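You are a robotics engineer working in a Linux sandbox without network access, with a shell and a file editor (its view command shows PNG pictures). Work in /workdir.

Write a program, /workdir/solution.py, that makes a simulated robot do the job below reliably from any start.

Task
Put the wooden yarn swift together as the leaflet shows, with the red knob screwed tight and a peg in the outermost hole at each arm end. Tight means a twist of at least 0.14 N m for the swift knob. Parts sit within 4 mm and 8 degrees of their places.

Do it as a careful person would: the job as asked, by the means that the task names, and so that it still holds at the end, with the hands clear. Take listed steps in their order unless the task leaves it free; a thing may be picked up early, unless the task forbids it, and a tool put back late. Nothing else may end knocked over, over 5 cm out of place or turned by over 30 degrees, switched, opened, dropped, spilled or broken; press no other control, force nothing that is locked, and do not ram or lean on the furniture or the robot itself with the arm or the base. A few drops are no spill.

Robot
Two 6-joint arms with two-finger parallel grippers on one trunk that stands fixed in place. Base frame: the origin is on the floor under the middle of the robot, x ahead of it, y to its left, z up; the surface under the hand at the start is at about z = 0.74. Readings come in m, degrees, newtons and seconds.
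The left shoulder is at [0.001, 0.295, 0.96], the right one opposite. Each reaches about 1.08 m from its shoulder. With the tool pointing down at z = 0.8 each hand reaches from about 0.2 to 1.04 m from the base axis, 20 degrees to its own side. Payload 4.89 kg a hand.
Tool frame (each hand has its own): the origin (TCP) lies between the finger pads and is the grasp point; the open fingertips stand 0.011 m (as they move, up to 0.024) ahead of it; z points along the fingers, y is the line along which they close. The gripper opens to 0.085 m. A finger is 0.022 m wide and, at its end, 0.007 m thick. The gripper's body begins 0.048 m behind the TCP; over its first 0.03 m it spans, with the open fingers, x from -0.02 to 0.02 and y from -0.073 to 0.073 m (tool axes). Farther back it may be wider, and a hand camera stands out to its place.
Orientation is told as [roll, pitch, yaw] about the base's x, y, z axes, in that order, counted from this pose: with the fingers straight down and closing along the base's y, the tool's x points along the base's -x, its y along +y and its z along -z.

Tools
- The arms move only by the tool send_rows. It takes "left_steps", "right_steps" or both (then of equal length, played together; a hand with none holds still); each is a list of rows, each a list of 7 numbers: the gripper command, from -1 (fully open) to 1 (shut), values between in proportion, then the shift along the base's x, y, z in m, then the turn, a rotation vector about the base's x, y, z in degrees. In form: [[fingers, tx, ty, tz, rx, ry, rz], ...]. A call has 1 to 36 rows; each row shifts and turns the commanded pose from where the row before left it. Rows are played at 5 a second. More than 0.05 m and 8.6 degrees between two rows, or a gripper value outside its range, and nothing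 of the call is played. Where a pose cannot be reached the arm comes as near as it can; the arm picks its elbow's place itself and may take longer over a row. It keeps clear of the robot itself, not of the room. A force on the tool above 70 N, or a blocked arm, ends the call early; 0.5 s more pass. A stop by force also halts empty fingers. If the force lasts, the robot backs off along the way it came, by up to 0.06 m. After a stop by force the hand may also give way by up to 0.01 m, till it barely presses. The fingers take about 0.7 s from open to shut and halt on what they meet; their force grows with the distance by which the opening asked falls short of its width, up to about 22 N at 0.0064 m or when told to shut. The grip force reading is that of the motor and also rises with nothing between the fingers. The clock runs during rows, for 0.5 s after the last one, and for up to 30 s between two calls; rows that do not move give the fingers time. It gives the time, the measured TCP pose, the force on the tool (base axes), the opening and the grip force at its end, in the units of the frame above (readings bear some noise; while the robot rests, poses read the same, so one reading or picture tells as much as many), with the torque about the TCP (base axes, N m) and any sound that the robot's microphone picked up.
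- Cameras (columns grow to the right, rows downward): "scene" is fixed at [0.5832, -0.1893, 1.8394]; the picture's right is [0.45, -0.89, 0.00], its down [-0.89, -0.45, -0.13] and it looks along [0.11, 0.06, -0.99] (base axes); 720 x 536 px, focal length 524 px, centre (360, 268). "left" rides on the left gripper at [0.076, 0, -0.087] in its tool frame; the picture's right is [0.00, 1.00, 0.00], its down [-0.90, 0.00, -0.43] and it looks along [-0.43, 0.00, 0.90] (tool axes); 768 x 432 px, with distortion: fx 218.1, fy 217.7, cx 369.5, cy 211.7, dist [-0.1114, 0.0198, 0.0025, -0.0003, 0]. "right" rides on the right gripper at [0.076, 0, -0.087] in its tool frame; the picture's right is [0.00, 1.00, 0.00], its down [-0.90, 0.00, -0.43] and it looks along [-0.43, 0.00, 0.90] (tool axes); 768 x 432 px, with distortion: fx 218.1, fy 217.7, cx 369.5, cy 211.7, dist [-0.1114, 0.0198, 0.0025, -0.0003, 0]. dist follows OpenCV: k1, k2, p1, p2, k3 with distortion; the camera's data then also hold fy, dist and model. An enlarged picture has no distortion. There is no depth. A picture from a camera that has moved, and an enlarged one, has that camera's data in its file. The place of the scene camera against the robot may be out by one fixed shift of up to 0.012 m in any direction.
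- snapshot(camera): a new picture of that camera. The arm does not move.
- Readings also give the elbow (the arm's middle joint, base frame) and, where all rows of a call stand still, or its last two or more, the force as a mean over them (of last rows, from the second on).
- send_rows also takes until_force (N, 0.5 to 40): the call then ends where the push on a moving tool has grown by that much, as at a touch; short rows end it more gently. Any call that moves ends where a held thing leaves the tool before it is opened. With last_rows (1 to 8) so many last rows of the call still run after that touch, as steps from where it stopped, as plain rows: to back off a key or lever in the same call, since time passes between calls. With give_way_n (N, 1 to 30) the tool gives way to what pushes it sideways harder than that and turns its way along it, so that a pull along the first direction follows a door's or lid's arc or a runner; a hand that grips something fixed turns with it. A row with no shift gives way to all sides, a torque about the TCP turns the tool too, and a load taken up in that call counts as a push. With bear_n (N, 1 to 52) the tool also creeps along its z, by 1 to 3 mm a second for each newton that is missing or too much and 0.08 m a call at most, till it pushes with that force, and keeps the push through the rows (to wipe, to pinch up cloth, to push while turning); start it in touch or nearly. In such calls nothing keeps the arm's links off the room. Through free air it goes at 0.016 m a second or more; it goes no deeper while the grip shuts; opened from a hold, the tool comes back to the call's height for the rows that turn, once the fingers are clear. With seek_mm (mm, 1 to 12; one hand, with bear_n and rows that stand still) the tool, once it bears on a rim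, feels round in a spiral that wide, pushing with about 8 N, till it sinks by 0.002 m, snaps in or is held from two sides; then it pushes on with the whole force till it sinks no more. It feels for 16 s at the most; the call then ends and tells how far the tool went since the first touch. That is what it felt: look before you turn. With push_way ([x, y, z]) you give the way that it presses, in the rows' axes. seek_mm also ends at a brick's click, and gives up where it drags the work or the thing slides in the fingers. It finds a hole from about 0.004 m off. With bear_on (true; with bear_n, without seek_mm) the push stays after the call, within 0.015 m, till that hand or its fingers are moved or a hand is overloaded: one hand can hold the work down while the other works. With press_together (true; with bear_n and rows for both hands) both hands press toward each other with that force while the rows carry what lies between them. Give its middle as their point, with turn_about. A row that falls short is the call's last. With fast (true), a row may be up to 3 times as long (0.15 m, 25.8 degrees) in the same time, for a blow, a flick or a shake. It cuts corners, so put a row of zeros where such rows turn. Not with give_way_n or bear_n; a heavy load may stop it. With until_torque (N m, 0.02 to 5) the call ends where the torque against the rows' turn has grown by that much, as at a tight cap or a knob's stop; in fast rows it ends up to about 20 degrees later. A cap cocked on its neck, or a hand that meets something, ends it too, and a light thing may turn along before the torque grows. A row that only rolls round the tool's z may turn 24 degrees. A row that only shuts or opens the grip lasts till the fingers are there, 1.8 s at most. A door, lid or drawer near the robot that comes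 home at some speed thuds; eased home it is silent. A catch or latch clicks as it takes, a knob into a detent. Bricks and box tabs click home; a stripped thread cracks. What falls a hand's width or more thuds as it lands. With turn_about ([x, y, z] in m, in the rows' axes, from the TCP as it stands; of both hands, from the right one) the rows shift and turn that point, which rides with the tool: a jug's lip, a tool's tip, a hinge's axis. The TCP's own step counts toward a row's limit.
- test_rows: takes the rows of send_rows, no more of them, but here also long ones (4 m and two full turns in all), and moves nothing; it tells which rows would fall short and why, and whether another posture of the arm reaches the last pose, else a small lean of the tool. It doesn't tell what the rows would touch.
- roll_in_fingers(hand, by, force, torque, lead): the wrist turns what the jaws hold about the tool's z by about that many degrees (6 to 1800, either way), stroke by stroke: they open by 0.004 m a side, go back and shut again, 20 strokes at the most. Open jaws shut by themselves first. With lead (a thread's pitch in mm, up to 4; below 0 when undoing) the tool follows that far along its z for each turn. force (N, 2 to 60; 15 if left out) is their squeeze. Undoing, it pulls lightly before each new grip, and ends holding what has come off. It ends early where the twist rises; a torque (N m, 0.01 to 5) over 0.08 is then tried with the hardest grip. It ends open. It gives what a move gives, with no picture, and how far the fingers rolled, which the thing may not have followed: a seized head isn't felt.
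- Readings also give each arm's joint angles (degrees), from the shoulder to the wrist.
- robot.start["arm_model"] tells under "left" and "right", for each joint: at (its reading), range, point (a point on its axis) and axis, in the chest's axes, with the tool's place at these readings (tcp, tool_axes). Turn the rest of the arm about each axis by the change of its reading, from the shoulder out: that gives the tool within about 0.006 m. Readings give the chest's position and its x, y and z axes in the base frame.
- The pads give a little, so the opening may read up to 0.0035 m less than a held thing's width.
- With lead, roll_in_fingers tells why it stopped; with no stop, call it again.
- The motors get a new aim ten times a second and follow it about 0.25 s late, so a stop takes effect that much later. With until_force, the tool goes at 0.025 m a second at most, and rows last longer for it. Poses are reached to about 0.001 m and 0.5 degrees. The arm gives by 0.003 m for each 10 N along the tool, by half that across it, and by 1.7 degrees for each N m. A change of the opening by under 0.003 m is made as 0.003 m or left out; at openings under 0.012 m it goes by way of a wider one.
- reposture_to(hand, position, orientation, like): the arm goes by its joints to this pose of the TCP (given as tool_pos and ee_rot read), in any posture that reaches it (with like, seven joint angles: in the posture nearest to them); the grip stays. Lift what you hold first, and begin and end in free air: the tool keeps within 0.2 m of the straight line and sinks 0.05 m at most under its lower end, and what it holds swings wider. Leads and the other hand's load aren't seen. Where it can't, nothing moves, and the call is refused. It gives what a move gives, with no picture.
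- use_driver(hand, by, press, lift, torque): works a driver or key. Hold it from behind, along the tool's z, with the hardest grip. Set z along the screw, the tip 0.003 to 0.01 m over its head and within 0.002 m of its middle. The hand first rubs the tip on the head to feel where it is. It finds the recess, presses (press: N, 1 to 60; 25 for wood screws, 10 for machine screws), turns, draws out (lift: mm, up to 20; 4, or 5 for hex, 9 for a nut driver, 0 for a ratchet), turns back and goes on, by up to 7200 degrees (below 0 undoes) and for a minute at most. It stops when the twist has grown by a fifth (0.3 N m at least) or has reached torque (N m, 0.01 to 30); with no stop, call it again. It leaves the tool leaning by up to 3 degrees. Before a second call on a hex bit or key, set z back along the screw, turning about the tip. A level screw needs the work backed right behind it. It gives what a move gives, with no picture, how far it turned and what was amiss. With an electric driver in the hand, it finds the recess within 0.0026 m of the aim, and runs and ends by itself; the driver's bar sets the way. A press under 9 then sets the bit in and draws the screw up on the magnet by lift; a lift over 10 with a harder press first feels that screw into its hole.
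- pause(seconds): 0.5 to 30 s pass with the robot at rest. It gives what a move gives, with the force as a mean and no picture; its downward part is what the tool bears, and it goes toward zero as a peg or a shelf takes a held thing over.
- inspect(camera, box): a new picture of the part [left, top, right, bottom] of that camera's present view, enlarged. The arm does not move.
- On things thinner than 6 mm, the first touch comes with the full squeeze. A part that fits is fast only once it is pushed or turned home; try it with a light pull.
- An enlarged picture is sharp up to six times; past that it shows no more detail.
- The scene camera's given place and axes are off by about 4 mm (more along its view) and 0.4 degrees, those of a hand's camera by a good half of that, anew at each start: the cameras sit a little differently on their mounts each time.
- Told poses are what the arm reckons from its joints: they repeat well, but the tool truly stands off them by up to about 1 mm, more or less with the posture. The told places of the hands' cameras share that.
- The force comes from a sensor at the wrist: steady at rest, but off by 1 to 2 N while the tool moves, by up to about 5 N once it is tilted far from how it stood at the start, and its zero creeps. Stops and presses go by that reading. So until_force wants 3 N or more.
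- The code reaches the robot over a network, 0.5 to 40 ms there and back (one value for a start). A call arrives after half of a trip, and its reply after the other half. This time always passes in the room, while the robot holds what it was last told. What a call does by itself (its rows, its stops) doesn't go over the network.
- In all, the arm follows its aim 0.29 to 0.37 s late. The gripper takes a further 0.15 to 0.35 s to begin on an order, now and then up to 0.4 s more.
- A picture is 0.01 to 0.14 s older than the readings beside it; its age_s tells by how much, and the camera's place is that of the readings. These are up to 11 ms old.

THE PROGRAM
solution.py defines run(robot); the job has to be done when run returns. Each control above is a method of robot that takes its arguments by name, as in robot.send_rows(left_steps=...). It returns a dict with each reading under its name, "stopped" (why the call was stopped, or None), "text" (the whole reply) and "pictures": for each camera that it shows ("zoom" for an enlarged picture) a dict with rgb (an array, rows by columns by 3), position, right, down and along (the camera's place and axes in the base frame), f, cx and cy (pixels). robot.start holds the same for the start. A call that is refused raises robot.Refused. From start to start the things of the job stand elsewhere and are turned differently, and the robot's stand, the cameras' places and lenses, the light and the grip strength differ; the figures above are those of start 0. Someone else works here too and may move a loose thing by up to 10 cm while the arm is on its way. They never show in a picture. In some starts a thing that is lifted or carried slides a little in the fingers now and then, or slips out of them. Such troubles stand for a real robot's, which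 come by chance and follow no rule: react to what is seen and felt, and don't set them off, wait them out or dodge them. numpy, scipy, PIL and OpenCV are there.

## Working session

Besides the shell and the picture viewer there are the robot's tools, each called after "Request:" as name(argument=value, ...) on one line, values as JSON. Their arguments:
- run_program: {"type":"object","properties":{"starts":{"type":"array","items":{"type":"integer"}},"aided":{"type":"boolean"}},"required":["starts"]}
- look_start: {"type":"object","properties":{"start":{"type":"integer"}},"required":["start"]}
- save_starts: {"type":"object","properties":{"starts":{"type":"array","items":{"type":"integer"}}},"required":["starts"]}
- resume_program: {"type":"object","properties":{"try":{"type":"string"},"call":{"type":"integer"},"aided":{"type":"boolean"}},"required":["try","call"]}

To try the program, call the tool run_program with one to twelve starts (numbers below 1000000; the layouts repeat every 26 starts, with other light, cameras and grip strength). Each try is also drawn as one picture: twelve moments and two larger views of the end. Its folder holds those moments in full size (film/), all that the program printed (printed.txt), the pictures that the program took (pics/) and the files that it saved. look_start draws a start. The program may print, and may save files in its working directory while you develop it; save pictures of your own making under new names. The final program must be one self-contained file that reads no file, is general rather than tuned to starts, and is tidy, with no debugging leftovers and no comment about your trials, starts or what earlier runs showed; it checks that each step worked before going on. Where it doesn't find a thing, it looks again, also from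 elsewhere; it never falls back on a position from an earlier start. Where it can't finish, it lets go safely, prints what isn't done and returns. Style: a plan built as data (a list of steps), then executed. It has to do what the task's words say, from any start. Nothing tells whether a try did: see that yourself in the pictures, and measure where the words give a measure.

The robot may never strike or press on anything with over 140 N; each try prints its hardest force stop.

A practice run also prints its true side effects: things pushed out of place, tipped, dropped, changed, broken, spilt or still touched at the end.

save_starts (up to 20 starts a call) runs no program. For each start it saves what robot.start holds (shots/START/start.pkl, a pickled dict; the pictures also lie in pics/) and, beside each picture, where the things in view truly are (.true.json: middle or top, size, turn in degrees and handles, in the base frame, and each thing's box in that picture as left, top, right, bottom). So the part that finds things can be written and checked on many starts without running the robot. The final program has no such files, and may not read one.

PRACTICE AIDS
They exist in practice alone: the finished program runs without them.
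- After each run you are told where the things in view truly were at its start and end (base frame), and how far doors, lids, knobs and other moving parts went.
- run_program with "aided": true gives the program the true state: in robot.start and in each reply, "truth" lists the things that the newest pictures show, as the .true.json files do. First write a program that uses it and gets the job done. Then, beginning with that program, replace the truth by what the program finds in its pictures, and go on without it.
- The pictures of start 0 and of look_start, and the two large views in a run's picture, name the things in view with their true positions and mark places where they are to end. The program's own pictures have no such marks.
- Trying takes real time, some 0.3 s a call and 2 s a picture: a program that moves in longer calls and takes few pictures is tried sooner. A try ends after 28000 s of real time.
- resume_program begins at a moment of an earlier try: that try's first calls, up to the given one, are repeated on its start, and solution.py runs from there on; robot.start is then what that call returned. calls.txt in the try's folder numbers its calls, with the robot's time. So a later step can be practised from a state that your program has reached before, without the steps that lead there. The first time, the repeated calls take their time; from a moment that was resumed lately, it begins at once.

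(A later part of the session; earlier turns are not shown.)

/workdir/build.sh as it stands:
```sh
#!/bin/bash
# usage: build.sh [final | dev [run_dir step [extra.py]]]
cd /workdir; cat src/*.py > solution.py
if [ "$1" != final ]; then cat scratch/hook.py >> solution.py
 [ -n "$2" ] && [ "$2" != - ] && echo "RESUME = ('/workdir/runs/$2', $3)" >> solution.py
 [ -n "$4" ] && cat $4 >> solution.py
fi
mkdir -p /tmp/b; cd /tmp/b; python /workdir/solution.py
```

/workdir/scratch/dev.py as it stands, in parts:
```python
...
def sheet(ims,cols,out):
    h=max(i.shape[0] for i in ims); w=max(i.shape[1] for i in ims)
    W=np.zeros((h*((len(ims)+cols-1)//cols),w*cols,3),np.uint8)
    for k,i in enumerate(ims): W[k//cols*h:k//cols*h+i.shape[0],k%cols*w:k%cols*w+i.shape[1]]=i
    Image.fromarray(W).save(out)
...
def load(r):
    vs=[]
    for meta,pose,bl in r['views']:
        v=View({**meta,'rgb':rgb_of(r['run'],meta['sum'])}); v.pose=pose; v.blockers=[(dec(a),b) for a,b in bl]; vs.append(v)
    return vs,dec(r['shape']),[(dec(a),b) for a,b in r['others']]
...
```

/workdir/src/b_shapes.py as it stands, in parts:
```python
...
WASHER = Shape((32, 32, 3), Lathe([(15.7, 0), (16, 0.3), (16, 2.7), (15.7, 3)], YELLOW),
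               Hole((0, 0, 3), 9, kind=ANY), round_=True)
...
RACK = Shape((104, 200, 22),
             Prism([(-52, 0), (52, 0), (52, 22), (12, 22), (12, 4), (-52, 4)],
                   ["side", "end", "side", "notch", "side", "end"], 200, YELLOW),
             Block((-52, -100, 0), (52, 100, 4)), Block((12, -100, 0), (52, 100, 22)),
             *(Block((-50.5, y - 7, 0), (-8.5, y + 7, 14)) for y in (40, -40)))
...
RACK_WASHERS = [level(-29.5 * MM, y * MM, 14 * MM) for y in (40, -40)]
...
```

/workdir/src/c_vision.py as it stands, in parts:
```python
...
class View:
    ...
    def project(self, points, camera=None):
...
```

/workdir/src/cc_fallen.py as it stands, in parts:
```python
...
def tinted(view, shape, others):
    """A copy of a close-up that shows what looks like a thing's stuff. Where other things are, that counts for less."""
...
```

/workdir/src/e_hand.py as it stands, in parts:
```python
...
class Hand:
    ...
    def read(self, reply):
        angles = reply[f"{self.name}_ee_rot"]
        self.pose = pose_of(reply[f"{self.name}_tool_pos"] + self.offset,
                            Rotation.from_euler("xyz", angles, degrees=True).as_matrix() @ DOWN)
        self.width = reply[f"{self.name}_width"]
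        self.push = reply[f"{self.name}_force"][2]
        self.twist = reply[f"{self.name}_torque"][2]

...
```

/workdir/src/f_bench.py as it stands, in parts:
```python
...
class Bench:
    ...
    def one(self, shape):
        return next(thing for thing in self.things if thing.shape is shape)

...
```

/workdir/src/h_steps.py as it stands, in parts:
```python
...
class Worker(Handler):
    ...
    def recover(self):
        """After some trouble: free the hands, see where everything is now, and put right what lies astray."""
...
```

Request:
run_program(starts=[81,83,77,80])

```text
start 81: the program ran to its end; ended at 1173 s after 437 calls; force stops 0; side effects: none; picture: runs/063_start81/film.png
truly, at the start (base frame, m): 
truly, at the end (base frame, m): swift foot with axle middle [0.748, -0.136, 0.781], turned -46.0 degrees; swift cross foot middle [0.748, -0.135, 0.752], turned 44.0 degrees; swift hub middle [0.748, -0.135, 0.775], turned -159.0 degrees; swift arm middle [0.748, -0.135, 0.798], turned 179.0 degrees; swift arm middle [0.748, -0.136, 0.798], turned 89.0 degrees; yarn peg middle [0.938, -0.138, 0.842], turned -56.0 degrees; yarn peg middle [0.557, -0.132, 0.842], turned -12.0 degrees; yarn peg middle [0.752, 0.054, 0.842], turned -1.0 degrees; yarn peg middle [0.745, -0.325, 0.842], turned -61.0 degrees; brass washer middle [0.748, -0.136, 0.808], turned -76.0 degrees; swift knob middle [0.748, -0.136, 0.824], turned -61.0 degrees
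Trouble: the lower arm slipped out of the fingers
== RECOVER call 68 t 144.0
   SEEK108 LOWER_ARM guess [670. -60.] -> [670.8 -55.7 740. ] yaw 85.4 sl 0.0 tilt 0 score 0.96 6s
Trouble: the knob is not where it was
== RECOVER call 252 t 542.0
   SEEK211 KNOB guess [842.5  97.5] -> [843.3  96.7 740. ] yaw 0.0 sl 0.0 tilt 0 score 0.83 8s
   WRENCH 0.19
Trouble: the peg slipped out of the fingers
== RECOVER call 314 t 848.9
   SEEK233 PEG guess [ 876.  -275.1] -> [ 857. -339.  748.] yaw 7.2 sl 89.9 tilt 90 score 0.99 6s
== end 19 (call 432, t 1164.0, real 2138)

start 83: the program ran to its end; ended at 977 s after 362 calls; force stops 0; side effects: none; picture: runs/063_start83/film.png
truly, at the start (base frame, m): 
truly, at the end (base frame, m): swift foot with axle middle [0.734, -0.084, 0.781], turned -53.0 degrees; swift cross foot middle [0.734, -0.084, 0.752], turned 38.0 degrees; swift hub middle [0.734, -0.084, 0.775], turned 40.0 degrees; swift arm middle [0.734, -0.084, 0.798], turned 172.0 degrees; swift arm middle [0.734, -0.084, 0.798], turned 82.0 degrees; yarn peg middle [0.922, -0.111, 0.842], turned -23.0 degrees; yarn peg middle [0.546, -0.057, 0.842], turned -8.0 degrees; yarn peg middle [0.761, 0.104, 0.843], turned 2.0 degrees; yarn peg middle [0.707, -0.272, 0.842], turned -58.0 degrees; brass washer middle [0.733, -0.084, 0.787], turned -73.0 degrees; brass washer middle [0.734, -0.084, 0.808], turned -74.0 degrees; swift knob middle [0.734, -0.084, 0.824], turned -101.0 degrees
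Trouble: the lower arm slipped out of the fingers
== RECOVER call 58 t 123.8
   SEEK106 LOWER_ARM guess [830. 370.] -> [832.4 375.2 740. ] yaw 0.1 sl 0.0 tilt 0 score 0.92 5s
Trouble: the lower arm slipped out of the fingers
== RECOVER call 160 t 339.4
   SEEK151 LOWER_ARM guess [832.5 370. ] -> [832.5 375.4 740. ] yaw 0.1 sl 0.0 tilt 0 score 0.94 5s
   WRENCH 0.19
== end 19 (call 357, t 967.4, real 1813)

start 77: the program ran to its end; ended at 969 s after 351 calls; force stops 0; side effects: none; picture: runs/063_start77/film.png
truly, at the start (base frame, m): 
truly, at the end (base frame, m): swift foot with axle middle [0.749, -0.08, 0.781], turned -68.0 degrees; swift cross foot middle [0.75, -0.08, 0.752], turned -158.0 degrees; swift hub middle [0.749, -0.079, 0.775], turned 159.0 degrees; swift arm middle [0.749, -0.08, 0.798], turned -22.0 degrees; swift arm middle [0.749, -0.08, 0.798], turned 68.0 degrees; yarn peg middle [0.926, -0.15, 0.843], turned -33.0 degrees; yarn peg middle [0.571, -0.009, 0.843], turned -122.0 degrees; yarn peg middle [0.819, 0.097, 0.843], turned -13.0 degrees; yarn peg middle [0.679, -0.258, 0.843], turned -102.0 degrees; brass washer middle [0.749, -0.08, 0.787], turned -77.0 degrees; brass washer middle [0.749, -0.08, 0.808], turned -76.0 degrees; swift knob middle [0.749, -0.08, 0.824], turned 24.0 degrees; peg block middle [0.756, -0.524, 0.751], turned -113.0 degrees
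Trouble: the lower arm slipped out of the fingers
== RECOVER call 61 t 123.9
   SEEK106 LOWER_ARM guess [630. 130.] -> [628.5 131.1 740. ] yaw 86.7 sl 0.0 tilt 0 score 0.94 6s
   WRENCH 0.20
== end 19 (call 346, t 959.6, real 1966)

start 80: the program ran to its end; ended at 930 s after 335 calls; force stops 0; side effects: none; picture: runs/063_start80/film.png
truly, at the start (base frame, m): 
truly, at the end (base frame, m): swift foot with axle middle [0.713, -0.115, 0.781], turned 135.0 degrees; swift cross foot middle [0.713, -0.116, 0.752], turned 45.0 degrees; swift hub middle [0.713, -0.115, 0.775], turned -8.0 degrees; swift arm middle [0.714, -0.115, 0.798], turned 0.0 degrees; swift arm middle [0.713, -0.115, 0.798], turned 90.0 degrees; yarn peg middle [0.904, -0.114, 0.842], turned -31.0 degrees; yarn peg middle [0.524, -0.116, 0.842], turned -10.0 degrees; yarn peg middle [0.712, 0.074, 0.842], turned 0.0 degrees; yarn peg middle [0.714, -0.307, 0.842], turned -73.0 degrees; brass washer middle [0.713, -0.115, 0.787], turned -75.0 degrees; brass washer middle [0.713, -0.116, 0.808], turned -75.0 degrees; swift knob middle [0.713, -0.115, 0.824], turned 143.0 degrees
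   WRENCH 0.22
== end 19 (call 330, t 921.2, real 1708)
```

```bash
cd /workdir; awk '$1>=250 && $1<282' runs/062_start81/calls.txt | awk '{printf "%s:%s:%s ", $1,$2,substr($4,1,4)}'; echo; cat scratch/x_one.py
cat > scratch/x_83.py <<'EOF'
def before(w, k):
    if k > 11: return 'stop'
    for h in w.hands: h.aim, h.opening = h.pose, h.width
    wa = next(t for t in w.bench.things if t.shape is WASHER and not t.seated)
    wa.pose = w.bench.one(RACK).pose @ RACK_WASHERS[0]; wa.racked = False; wa.doubted = True
    w.recover()
EOF
./build.sh dev 063_start83 11 scratch/x_83.py
```

```text
250:562.0:send 251:564.1:send 252:568.6:send 253:572.2:send 254:576.1:send 255:576.1:snap 256:576.1:snap 257:579.1:insp 258:583.0:send 259:585.7:send 260:585.7:insp 261:588.2:send 262:588.2:insp 263:590.7:send 264:590.7:insp 265:601.8:send 266:606.4:send 267:606.4:insp 268:608.9:send 269:608.9:insp 270:611.4:send 271:611.4:insp 272:621.3:send 273:624.8:send 274:627.9:send 275:627.9:snap 276:627.9:snap 277:633.5:send 278:636.2:send 279:636.2:insp 280:638.7:send 281:638.7:insp 
def before(w, k):
    if _DONE: return 'stop'
```

Request:
resume_program(try="runs/062_start83", call=272)

```text
start 83: the program ran to its end; ended at 1101 s after 296 calls; force stops 0; side effects: none; picture: runs/064_start83/film.png
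truly, at the start (base frame, m): 
truly, at the end (base frame, m): swift foot with axle middle [0.733, -0.086, 0.781], turned -53.0 degrees; swift cross foot middle [0.733, -0.087, 0.752], turned 38.0 degrees; swift hub middle [0.733, -0.086, 0.775], turned 40.0 degrees; swift arm middle [0.733, -0.086, 0.798], turned 173.0 degrees; swift arm middle [0.733, -0.086, 0.798], turned 83.0 degrees; yarn peg middle [0.82, -0.404, 0.797], turned -74.0 degrees; yarn peg middle [0.835, -0.452, 0.797], turned -74.0 degrees; yarn peg middle [0.849, -0.5, 0.797], turned -74.0 degrees; yarn peg middle [0.863, -0.548, 0.797], turned -74.0 degrees; brass washer middle [0.785, -0.442, 0.754], turned 151.0 degrees; swift knob middle [0.796, 0.187, 0.753], turned -67.0 degrees
27 WASHER guess [ 756. -432.] -> [ 757.4 -435.   742.7] yaw -155.7 sl 9.9 tilt 10 score 0.64 2s
   SEEK28 WASHER guess [ 797.5 -567.5] -> [ 761.4 -456.5  792.2] yaw -231.5 sl 71.2 tilt 71 score 0.72 2s
Trouble: the washer did not come between the fingers as it should
== RECOVER call 319 t 756.4
   SEEK37 WASHER guess [ 757.5 -425. ] -> [ 757.5 -425.   740. ] yaw 0.0 sl 0.0 tilt 0 score 0.00 2s
   SEEK38 WASHER guess [ 758.9 -444.5] -> [ 758.  -445.5  787.8] yaw 19.9 sl 15.4 tilt 15 score 0.60 2s
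   SEEK39 WASHER guess [ 797.5 -565. ] -> [ 797.5 -565.   740. ] yaw 0.0 sl 0.0 tilt 0 score 0.00 2s
   SEEK40 WASHER guess [ 758.  -445.5] -> [ 759.8 -445.8  788. ] yaw 37.7 sl 7.2 tilt 7 score 0.66 2s
Trouble: the washer did not come between the fingers as it should
== RECOVER call 362 t 831.5
   SEEK49 WASHER guess [ 775.  -417.5] -> [ 775.  -417.5  740. ] yaw 0.0 sl 0.0 tilt 0 score 0.00 2s
   SEEK50 WASHER guess [ 749.5 -453.6] -> [ 747.2 -449.9  791.4] yaw -39.1 sl 8.5 tilt 8 score 0.52 2s
   SEEK51 WASHER guess [ 797.5 -567.5] -> [ 797.5 -567.5  740. ] yaw 0.0 sl 0.0 tilt 0 score 0.00 2s
   SEEK52 WASHER guess [ 747.2 -449.9] -> [ 746.7 -447.9  793.2] yaw -56.2 sl 7.6 tilt 8 score 0.55 2s
Trouble: the washer did not come between the fingers as it should
== RECOVER call 405 t 907.0
   SEEK61 WASHER guess [ 755. -425.] -> [ 754.5 -425.4  742.7] yaw 173.6 sl 9.6 tilt 10 score 0.58 2s
   SEEK62 WASHER guess [ 750.9 -431.6] -> [ 750.1 -432.3  793.8] yaw 83.1 sl 3.7 tilt 4 score 0.62 2s
   SEEK63 WASHER guess [ 795. -560.] -> [ 763.2 -452.1  778.7] yaw -237.0 sl 66.7 tilt 67 score 0.66 3s
   SEEK64 WASHER guess [ 763.2 -452.1] -> [ 762.5 -453.7  776.8] yaw 55.3 sl 14.2 tilt 14 score 0.59 2s
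Trouble: the washer is not where it was
== RECOVER call 442 t 975.4
   SEEK73 WASHER guess [ 755.  -422.5] -> [ 755.  -422.5  740. ] yaw 0.0 sl 0.0 tilt 0 score 0.00 2s
   SEEK74 WASHER guess [ 795. -565.] -> [ 795. -565.  740.] yaw 0.0 sl 0.0 tilt 0 score 0.00 2s
   SEEK75 WASHER guess [ 763.2 -452.1] -> [ 760.4 -452.7  777.5] yaw 1.4 sl 6.0 tilt 6 score 0.58 2s
   SEEK76 WASHER guess [ 760.4 -452.7] -> [ 762.2 -452.8  776.9] yaw 10.7 sl 8.9 tilt 9 score 0.63 2s
Trouble: the washer did not come between the fingers as it should
== RECOVER call 485 t 1050.3
   SEEK85 WASHER guess [ 757.5 -422.5] -> [ 784.1 -443.   753.2] yaw 81.5 sl 33.1 tilt 33 score 1.00 4s
Trouble: the washer was missed by the fingertips
FAILED in step 11 call 506: <run_path>.Stuck: one step kept going wrong
```

```bash
cd /workdir; grep -n "SEEK\|Trouble\|GRIP\|RECOVER" runs/064_start83/log.txt | cut -c1-200 | head -30; tail -32 runs/064_start83/log.txt | cut -c1-220; ls runs/064_start83/s0* | head -20
```

```text
1:== RECOVER call 215 t 0
29:   SEEK8 WASHER guess [ 755.  -422.5] -> [ 755.  -422.5  740. ] yaw 0.0 sl 0.0 tilt 0 score 0.00 2s
36:   SEEK9 WASHER guess [ 797.5 -565. ] -> [ 797.5 -565.   740. ] yaw 0.0 sl 0.0 tilt 0 score 0.00 2s
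43:   SEEK10 WASHER guess [ 771.1 -454.6] -> [ 771.1 -454.6  754. ] yaw 16.5 sl 0.0 tilt 0 score 0.00 2s
50:   SEEK11 WASHER guess [ 771.1 -454.6] -> [ 771.1 -454.6  754. ] yaw 16.5 sl 0.0 tilt 0 score 0.00 2s
66:   SEEK15 WASHER guess [ 755. -425.] -> [ 755.5 -430.7  743.3] yaw -143.9 sl 12.1 tilt 12 score 0.63 2s
73:   SEEK16 WASHER guess [ 797.5 -570. ] -> [ 797.5 -570.   740. ] yaw 0.0 sl 0.0 tilt 0 score 0.00 2s
80:   SEEK17 WASHER guess [ 771.1 -454.6] -> [ 771.1 -454.6  754. ] yaw 16.5 sl 0.0 tilt 0 score 0.00 2s
88:   SEEK18 WASHER guess [ 755.5 -430.7] -> [ 756. -432.  743.] yaw -122.4 sl 10.9 tilt 11 score 0.66 2s
90:   GRIP 0.0s None
91:   GRIP 0.0s None
92:Trouble: the fingers cannot get at the washer
93:== RECOVER call 281 t 683.7
121:   SEEK26 WASHER guess [ 760. -420.] -> [ 760. -420.  740.] yaw 0.0 sl 0.0 tilt 0 score 0.00 2s
128:   SEEK27 WASHER guess [ 756. -432.] -> [ 757.4 -435.   742.7] yaw -155.7 sl 9.9 tilt 10 score 0.64 2s
135:   SEEK28 WASHER guess [ 797.5 -567.5] -> [ 761.4 -456.5  792.2] yaw -231.5 sl 71.2 tilt 71 score 0.72 2s
136:   GRIP 2.9s ('right', 'washer', 'cost', 2.9, np.float64(0.1), 'open', 46, '[ 752.  -444.6  812.3] yaw 128.5 sl 35.0')
146:Trouble: the washer did not come between the fingers as it should
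147:== RECOVER call 319 t 756.4
174:   SEEK37 WASHER guess [ 757.5 -425. ] -> [ 757.5 -425.   740. ] yaw 0.0 sl 0.0 tilt 0 score 0.00 2s
181:   SEEK38 WASHER guess [ 758.9 -444.5] -> [ 758.  -445.5  787.8] yaw 19.9 sl 15.4 tilt 15 score 0.60 2s
188:   SEEK39 WASHER guess [ 797.5 -565. ] -> [ 797.5 -565.   740. ] yaw 0.0 sl 0.0 tilt 0 score 0.00 2s
195:   SEEK40 WASHER guess [ 758.  -445.5] -> [ 759.8 -445.8  788. ] yaw 37.7 sl 7.2 tilt 7 score 0.66 2s
196:   GRIP 0.1s ('right', 'washer', 'cost', 0.0, np.float64(0.2), 'open', 46, '[ 760.  -445.7  813.4] yaw -142.3 sl 0.0')
206:Trouble: the washer did not come between the fingers as it should
207:== RECOVER call 362 t 831.5
234:   SEEK49 WASHER guess [ 775.  -417.5] -> [ 775.  -417.5  740. ] yaw 0.0 sl 0.0 tilt 0 score 0.00 2s
241:   SEEK50 WASHER guess [ 749.5 -453.6] -> [ 747.2 -449.9  791.4] yaw -39.1 sl 8.5 tilt 8 score 0.52 2s
248:   SEEK51 WASHER guess [ 797.5 -567.5] -> [ 797.5 -567.5  740. ] yaw 0.0 sl 0.0 tilt 0 score 0.00 2s
255:   SEEK52 WASHER guess [ 747.2 -449.9] -> [ 746.7 -447.9  793.2] yaw -56.2 sl 7.6 tilt 8 score 0.55 2s
   fit84 KNOB #495 [796.1 187.4 739.1] yaw 0.0 sl 0.0 d[ 0.4  0.1 -0.6] score 0.81 body:0.81
   VERIFY knob 0.85
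#496 t1069.9 send l 14r d[-219.5  379.9  -46.6]  -> [ 499.1  520.8 1051.1] [0.1, -0.3, -0.2] w85.1 F[0.0, -0.3, 1.2] T[0.03, 0.02, 0.01]   e110.3
#497 t1072.6 send r 10r d[ -38.8 -154.6 -183.1]  -> [ 681.5 -555.   914.5] [-0.1, 0.1, -11.2] w84.8 F[-0.2, 0.4, -0.1] T[-0.03, -0.02, 0.01]   e94.0
#498 inspect right [381, 111, 638, 332]
#499 t1075.1 send r 9r d[131.5 121.3  67.9]  -> [ 812.5 -432.8  982.1] [-0.1, 0.1, -11.2] w84.8 F[-0.5, -0.3, 0.0] T[0.06, -0.08, 0.0]   e64.0
#500 inspect right [237, 0, 475, 241]
#501 t1077.7 send r 9r d[-75.5 162.1 -68.3]  -> [ 737.1 -271.   914.3] [-0.1, 0.0, -11.2] w84.8 F[0.3, -1.2, -0.3] T[0.19, 0.04, 0.02]   e82.8
#502 inspect right [83, 104, 362, 327]
   SEEK85 WASHER guess [ 757.5 -422.5] -> [ 784.1 -443.   753.2] yaw 81.5 sl 33.1 tilt 33 score 1.00 4s
   GRIP 0.3s None
   GRIP 0.3s None
#503 t1085.6 send r 9r d[  46.9 -170.9  -98.3]  -> [ 783.9 -442.1  815.4] [-0.2, -0.1, 10.1] w61.9 F[0.2, -0.8, 0.3] T[0.13, 0.03, 0.01]   e81.6
#504 inspect right [304, 172, 432, 257]
   fit86 GROUP #504 [ 784.8 -442.1  754.2] yaw 82.5 sl 0.0 d[ 0.5  0.1 -0.3] score 0.91 body:0.85 hole:0.96
#505 t1087.6 send r 6r d[0.9 0.  1.4]  -> [ 784.4 -442.   816.6] [0.1, 0.1, 11.0] w0.0 F[-0.5, 0.0, 0.8] T[0.03, -0.06, 0.02]   e81.2
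#506 t1091.9 send r 18r d[  0.    0.  -26.8] {'until_force': 4.0} -> [ 784.3 -441.8  789.5] [0.2, 0.1, 11.0] w0.0 F[0.0, -0.1, 0.4] T[0.04, 0.01, 0.02]   e82.0
Trouble: the washer was missed by the fingertips
Traceback (most recent call last):
  File "solution.py", line 2521, in run
    w.carry_out(action, details)
    ~~~~~~~~~~~^^^^^^^^^^^^^^^^^
  File "solution.py", line 2202, in carry_out
    raise Stuck("one step kept going wrong")
<run_path>.Stuck: one step kept going wrong

FAILED in step 11 call 506: <run_path>.Stuck: one step kept going wrong
#507 t1092.8 send l 1r d[0. 0. 0.]  -> [ 499.   520.7 1050.6] [0.1, -0.3, -0.2] w85.1 F[0.2, 0.3, 0.9] T[-0.06, 0.05, 0.01]   e110.4
#508 t1094.0 send l 3r d[0. 0. 0.]  -> [ 499.   520.7 1050.6] [0.1, -0.3, -0.2] w85.1 F[-0.2, 0.0, 0.8] T[-0.01, -0.01, 0.01]   e110.4
#509 t1095.3 send r 1r d[0. 0. 0.]  -> [ 784.4 -441.8  789.6] [0.1, 0.1, 11.0] w10.1 F[0.0, 0.0, 0.7] T[0.02, 0.01, 0.02]   e82.0
#510 t1098.0 send r 10r d[  0.    0.  150.7]  -> [ 784.6 -441.7  940.3] [0.1, 0.1, 11.0] w10.1 F[-0.5, -0.4, -0.5] T[0.08, -0.07, 0.0]   e74.2
#511 t1101.3 send r 13r d[-284.8 -237.9  110. ]  -> [ 500.2 -679.5 1050.1] [0.1, 0.0, 0.2] w10.1 F[-0.2, 0.0, -0.6] T[0.03, -0.03, 0.02]   e102.0
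runs/064_start83/s008_0_WASHER.jpg
runs/064_start83/s008_1_WASHER.jpg
runs/064_start83/s008_2_WASHER.jpg
runs/064_start83/s009_0_WASHER.jpg
runs/064_start83/s009_1_WASHER.jpg
runs/064_start83/s009_2_WASHER.jpg
runs/064_start83/s010_0_WASHER.jpg
runs/064_start83/s010_1_WASHER.jpg
runs/064_start83/s010_2_WASHER.jpg
runs/064_start83/s011_0_WASHER.jpg
runs/064_start83/s011_1_WASHER.jpg
runs/064_start83/s011_2_WASHER.jpg
runs/064_start83/s015_0_WASHER.jpg
runs/064_start83/s015_1_WASHER.jpg
runs/064_start83/s015_2_WASHER.jpg
runs/064_start83/s016_0_WASHER.jpg
runs/064_start83/s016_1_WASHER.jpg
runs/064_start83/s016_2_WASHER.jpg
runs/064_start83/s017_0_WASHER.jpg
runs/064_start83/s017_1_WASHER.jpg
```

```bash
cd /workdir; python - <<'EOF'
import glob
from PIL import Image,ImageDraw
fs=sorted(glob.glob('runs/064_start83/s0*'))
fs=fs[:9]+fs[-3:]
W=Image.new('RGB',(520*3,293*4))
for k,f in enumerate(fs):
    im=Image.open(f); im=im.resize((520,int(520*im.height/im.width))); ImageDraw.Draw(im).text((3,3),f.split('/')[-1],fill=(0,255,0)); W.paste(im,(k%3*520,k//3*293))
W.save('scratch/a.png')
EOF
```

```text
(no output)
```

View /workdir/scratch/a.png

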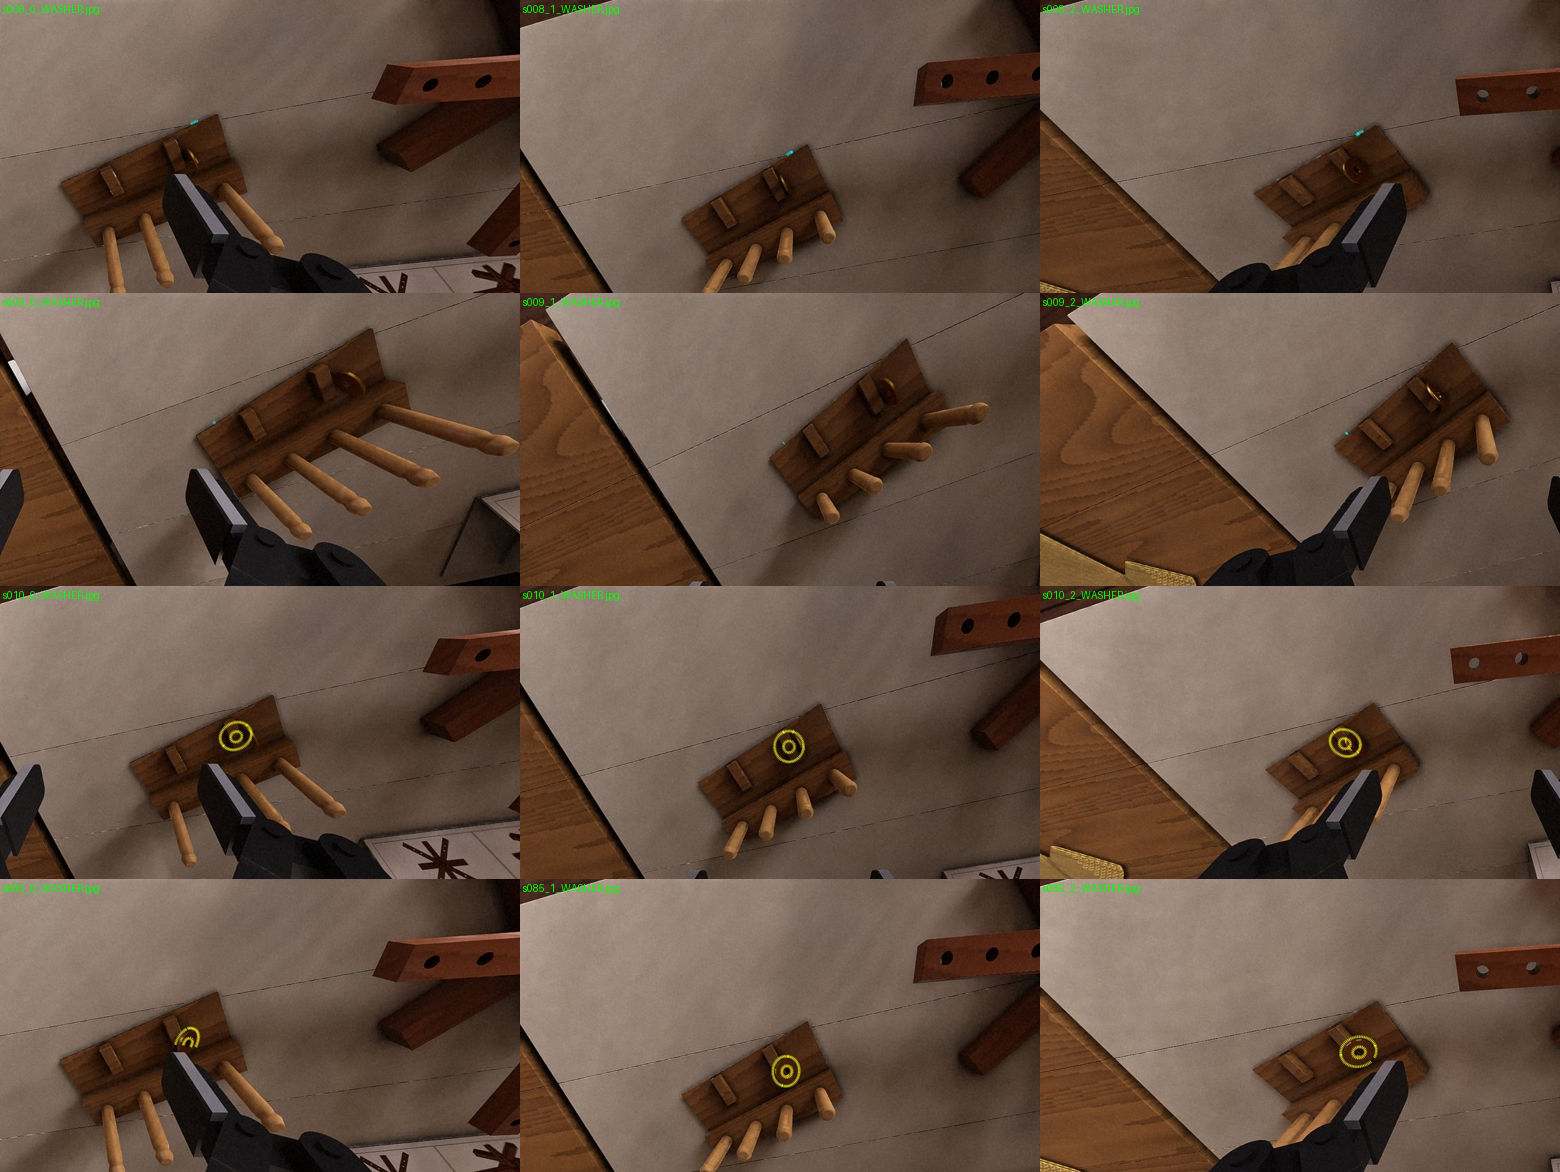

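```bash
cd /workdir; sed -n 1,128p src/c_vision.py; sed -n 172,238p src/c_vision.py; ls scratch/*.py | tr '\n' ' '; ls runs/*/seeks.pkl | wc -l
```

```text
# ---------------------------------------------------------------- pictures

class View:
    """One picture, with the camera's true pose and the things that may block its sight."""

    def __init__(self, picture, mount=np.eye(4), blockers=()):
        axes = np.stack([picture["right"], picture["down"], picture["along"]], 1)
        self.told = pose_of(picture["position"], Rotation.from_matrix(axes).as_matrix())
        self.pose, self.blockers = self.told @ mount, list(blockers)
        self.focal = np.array([picture["f"], picture.get("fy", picture["f"])])
        self.centre = np.array([picture["cx"], picture["cy"]])
        self.distortion = picture.get("dist")
        self.rgb = np.asarray(picture["rgb"], np.float32)
        self.size = np.array(self.rgb.shape[1::-1])
        self.smoothed = {}

    @property
    def eye(self):
        return self.pose[:3, 3]

    def project(self, points, camera=None):
        seen = apply(inverse(self.pose if camera is None else camera), points)
        depth = np.maximum(seen[..., 2], 1e-3)
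        x, y = seen[..., 0] / depth, seen[..., 1] / depth
        if self.distortion is not None:
            k1, k2, p1, p2, k3 = self.distortion
            r2 = x * x + y * y
            gain = 1 + r2 * (k1 + r2 * (k2 + r2 * k3))
            x, y = (x * gain + 2 * p1 * x * y + p2 * (r2 + 2 * x * x),
                    y * gain + p1 * (r2 + 2 * y * y) + 2 * p2 * x * y)
        return np.stack([x, y], -1) * self.focal + self.centre

    def pixel_size(self, point):
        return max(apply(inverse(self.pose), point)[2], 0.03) / self.focal[0]

    def shows(self, points, others=()):
        pixels = self.project(points)
        shown = np.all((pixels > 3) & (pixels < self.size - 4), -1)
        for shape, pose in [*self.blockers, *others]:
            shown &= ~shape.hides(pose, points, self.eye)
        return shown

    def sample(self, pixels, blur):
        """The colours at the pixels, smoothed over about so many pixels."""
        blur = round(2 * max(blur, 0.5)) / 2
        if blur not in self.smoothed:
            self.smoothed[blur] = cv2.GaussianBlur(self.rgb, (0, 0), blur)
        flat = pixels.reshape(-1, 2).astype(np.float32)
        padded = np.pad(flat, ((0, 1024 - len(flat) % 1024), (0, 0))).reshape(-1, 1024, 2)
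        colours = cv2.remap(self.smoothed[blur], padded, None, cv2.INTER_LINEAR, borderMode=cv2.BORDER_REPLICATE)
        return colours.reshape(-1, 3)[:len(flat)].reshape(*pixels.shape[:-1], 3)

    def edges(self, shape, pose, others=()):
        """The edges of a thing that this picture shows, with their pixels and outward normals."""
        edges = shape.outline(pose, self.eye)
        edges = choose(edges, self.shows(apply(pose, edges.points), others))
        behind = apply(pose, edges.points + edges.outward * MM)
        behind += unit(behind - self.eye) * 0.25
        for other, place in others:
            backed = other.hides(place, behind, self.eye) & (edges.kinds != HOLE)
            edges = edges._replace(kinds=np.where(backed, ANY, edges.kinds))
        pixels = self.project(apply(pose, edges.points))
        ahead, outside = (self.project(apply(pose, edges.points + way * 0.1 * MM)) - pixels
                          for way in (edges.tangents, edges.outward))
        normals = unit(ahead[:, ::-1] * [1, -1])
        return edges, pixels, normals * np.where(np.sum(normals * outside, 1) < 0, -1, 1)[:, None]


def hues(rgb):
    """Log brightness, log red/green and log green/blue; light and shade hardly change the last two."""
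    logs = np.log(rgb + 8)
    return np.stack([logs.mean(-1), logs[..., 0] - logs[..., 1], logs[..., 1] - logs[..., 2]], -1)


def against_table(colours, seen):
    """Hues relative to those of the table top, which is the brightest common thing among the hues seen."""
    return colours - np.median(seen[seen[:, 0] > np.median(seen[:, 0]) - 0.2], 0)


def likeness(shape, colours):
    """How much some hues, relative to the table top, look like the stuff that a thing is made of."""
    light, red, yellow = np.moveaxis(colours, -1, 0)
    if shape is KNOB:
        return ramp(red, 0.6, 0.9) * ramp(red - yellow, 0.4, 0.7)
    if shape is SPACER:
        return ramp(light, -0.6, -1.0) * ramp(red, 0.05, 0.18) * ramp(red, 0.7, 0.5) * ramp(yellow, 0.45, 0.3)
    if shape is WASHER:
        return ramp(yellow, 0.55, 0.85) * ramp(yellow - red, 0.2, 0.45)
    if shape is PEG:
        return ramp(light, -0.55, -0.3) * ramp(yellow, 0.12, 0.25) * ramp(red, 0.5, 0.35)
    if shape is RACK:
        return ramp(yellow, 0.25, 0.4) * ramp(yellow - red, -0.05, 0.1)
    return ramp(red, 0.3, 0.45) * ramp(red, 1.1, 0.9) * ramp(yellow - red, 0.1, 0.0) * ramp(light, -2.0, -1.7)


def contrast(inner, outer, kinds):
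    """How well the colours on the two sides of edges suit their kinds, from 0 to 1."""
    step = hues(outer) - hues(inner)
    strength = np.where(kinds == ANY, np.linalg.norm(step * [1, 2, 2], axis=-1) * 0.8,
                        np.maximum(np.sum(step * CHANGE[kinds], -1), 0))
    return strength / (strength + 0.3)


def group_weights(edges):
    """Weights that keep long edges from outvoting small features."""
    _, index, counts = np.unique(edges.groups, return_inverse=True, return_counts=True)
    weights = counts[index] ** -0.5
    return weights / weights.sum()


def outlines(views, shape, pose, count, others=()):
    """For each picture that shows a thing: the picture, some of the edges, their normals and the size of a pixel."""
    found = []
    for view in views:
        edges, _, normals = view.edges(shape, pose, others)
        if len(normals) >= 12:
            pick = np.linspace(0, len(normals) - 1, min(len(normals), count)).astype(int)
            found.append((view, choose(edges, pick), normals[pick], view.pixel_size(pose[:3, 3])))
    return found


def either_side(view, points, normals, width):
    """The colours so many pixels inside and outside of edge points."""
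    pixels = view.project(points)
    return [view.sample(pixels + side * width * normals, 0.6 * width) for side in (-1, 1)]

    found = offsets[inside] + vertex * (offsets[1] - offsets[0])
    return Matches(edges, normals, pixels + found[:, None] * normals, found, suited[rows, best] * (best == inside))


def misfit(view, matches, pose, camera=None):
    """The distances in pixels between a thing's edges and their matches."""
    return np.sum((view.project(apply(pose, matches.edges.points), camera) - matches.pixels) * matches.normals, 1)


def solve(gaps, values, all_matches, window):
    """Robust Gauss-Newton: shrink gaps(values), with a unit prior that draws the values to zero."""
    trust = np.concatenate([40 * m.strengths ** 2 * group_weights(m.edges) for m in all_matches])
    for softness in np.geomspace(window, window / 3, 5):
        now = gaps(values)
        slopes = np.stack([(gaps(values + step) - now) / 1e-3 for step in np.eye(len(values)) * 1e-3], 1)
        weighted = slopes.T * trust / (1 + (now / softness) ** 2) ** 2
        values = values - np.linalg.solve(weighted @ slopes + np.eye(len(values)), weighted @ now + values)
    return values


def windows(view, pose, play):
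    """Ever narrower search windows in pixels, from the play of a first guess down."""
    widest = max(4.0, play / view.pixel_size(pose[:3, 3]))
    return list(zip(np.geomspace(widest, 3.0, 4), [False] * 4)) + [(3.0, True), (2.5, True)]


Fit = namedtuple("Fit", "pose score marks")


def marks_of(views, shape, pose, others=()):
    """The share of edge points that the pictures confirm, in all and for each group of edges."""
    hits, groups = [], []
    for view in views:
        slack = max(1.2, 0.35 * MM / view.pixel_size(pose[:3, 3]))
        both = [match(view, shape, pose, 2.5 * slack, others, sharp) for sharp in (False, True)]
        hits.append(np.max([(np.abs(m.offsets) < slack) * ramp(m.strengths, 0.1, 0.28) for m in both], 0))
        groups.append(both[0].edges.groups)
    hits, groups = np.concatenate(hits), np.concatenate(groups)
    marks = {str(name): hits[groups == name].mean() for name in set(groups) if np.sum(groups == name) >= 8}
    return Fit(pose, float(np.mean(list(marks.values()))) if marks else 0.0, marks)


def refine(views, shape, guess, spread, play=2 * MM, others=(), prior=None):
    """Fit a pose to the pictures. It may leave the prior by about the spread (shifts in mm, turns)."""
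    prior = guess if prior is None else prior
    scale = np.array(spread, float) * [MM, MM, MM, 1, 1, 1]
    free = scale > 0
    offset = inverse(prior) @ guess
    start = np.concatenate([offset[:3, 3], turn_between(np.eye(3), offset[:3, :3])])
    values = start[free] / scale[free]

    def placed(numbers):
        step = np.zeros(6)
        step[free] = numbers * scale[free]
        return nudge(prior, step)

    for stage in zip(*(windows(view, guess, play) for view in views)):
        found = [(view, match(view, shape, placed(values), window, others, sharp))
                 for view, (window, sharp) in zip(views, stage)]
        found = [(view, matches) for view, matches in found if len(matches.pixels) >= 8]
        if not found:
            return Fit(guess, 0.0, {})
        values = solve(lambda v: np.concatenate([misfit(view, matches, placed(v)) for view, matches in found]),
                       values, [matches for _, matches in found], max(window for window, _ in stage))
    return marks_of(views, shape, placed(values), others)


scratch/bundle.py scratch/bundle2.py scratch/common.py scratch/dev.py scratch/e1.py scratch/e2.py scratch/e3.py scratch/ed.py scratch/hook.py scratch/lib0.py scratch/m.py scratch/mont.py scratch/orth.py scratch/orth2.py scratch/p.py scratch/sk.py scratch/st.py scratch/t1.py scratch/t10.py scratch/t11.py scratch/t12.py scratch/t13.py scratch/t14.py scratch/t15.py scratch/t16.py scratch/t17.py scratch/t18.py scratch/t2.py scratch/t20.py scratch/t21.py scratch/t22.py scratch/t23.py scratch/t24.py scratch/t25.py scratch/t3.py scratch/t30.py scratch/t31.py scratch/t32.py scratch/t4.py scratch/t40.py scratch/t41.py scratch/t42.py scratch/t43.py scratch/t44.py scratch/t45.py scratch/t5.py scratch/t6.py scratch/t7.py scratch/t8.py scratch/t9.py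 scratch/tri.py scratch/x_83.py scratch/x_dims.py scratch/x_drag.py scratch/x_drops.py scratch/x_fit.py scratch/x_knob.py scratch/x_knob2.py scratch/x_one.py scratch/x_peg.py scratch/x_seek.py scratch/x_settle.py scratch/x_to7.py scratch/x_twist.py 69
```

```bash
cd /workdir; cat > scratch/sk.py <<'EOF'
exec(open('/workdir/scratch/dev.py').read())
def seeks(run):
    f=open(f'/workdir/runs/{run}/seeks.pkl','rb')
    while True:
        try: r=pickle.load(f)
        except EOFError: return
        r['run']=run; yield r
EOF
cat > scratch/t46.py <<'EOF'
exec(open('/workdir/scratch/sk.py').read())
rs={r['n']:r for r in seeks('064_start83')}
ims=[]
for n in (8,9,10):
    vs,sh,ot=load(rs[n])
    for v in vs:
        c=v.project(np.array([[0.783,-0.447,0.76]]))[0].astype(int); x,y=np.clip(c-90,0,None)
        a=np.clip(v.rgb[y:y+180,x:x+180]*2.0,0,255).astype(np.uint8); t=(tinted(v,sh,ot).rgb[y:y+180,x:x+180]*600).clip(0,255).astype(np.uint8)
        ims+= [cv2.resize(a,(260,260)),cv2.resize(t,(260,260))]
sheet(ims,6,'/workdir/scratch/a.png')
EOF
python scratch/t46.py
```

```text
(no output)
```

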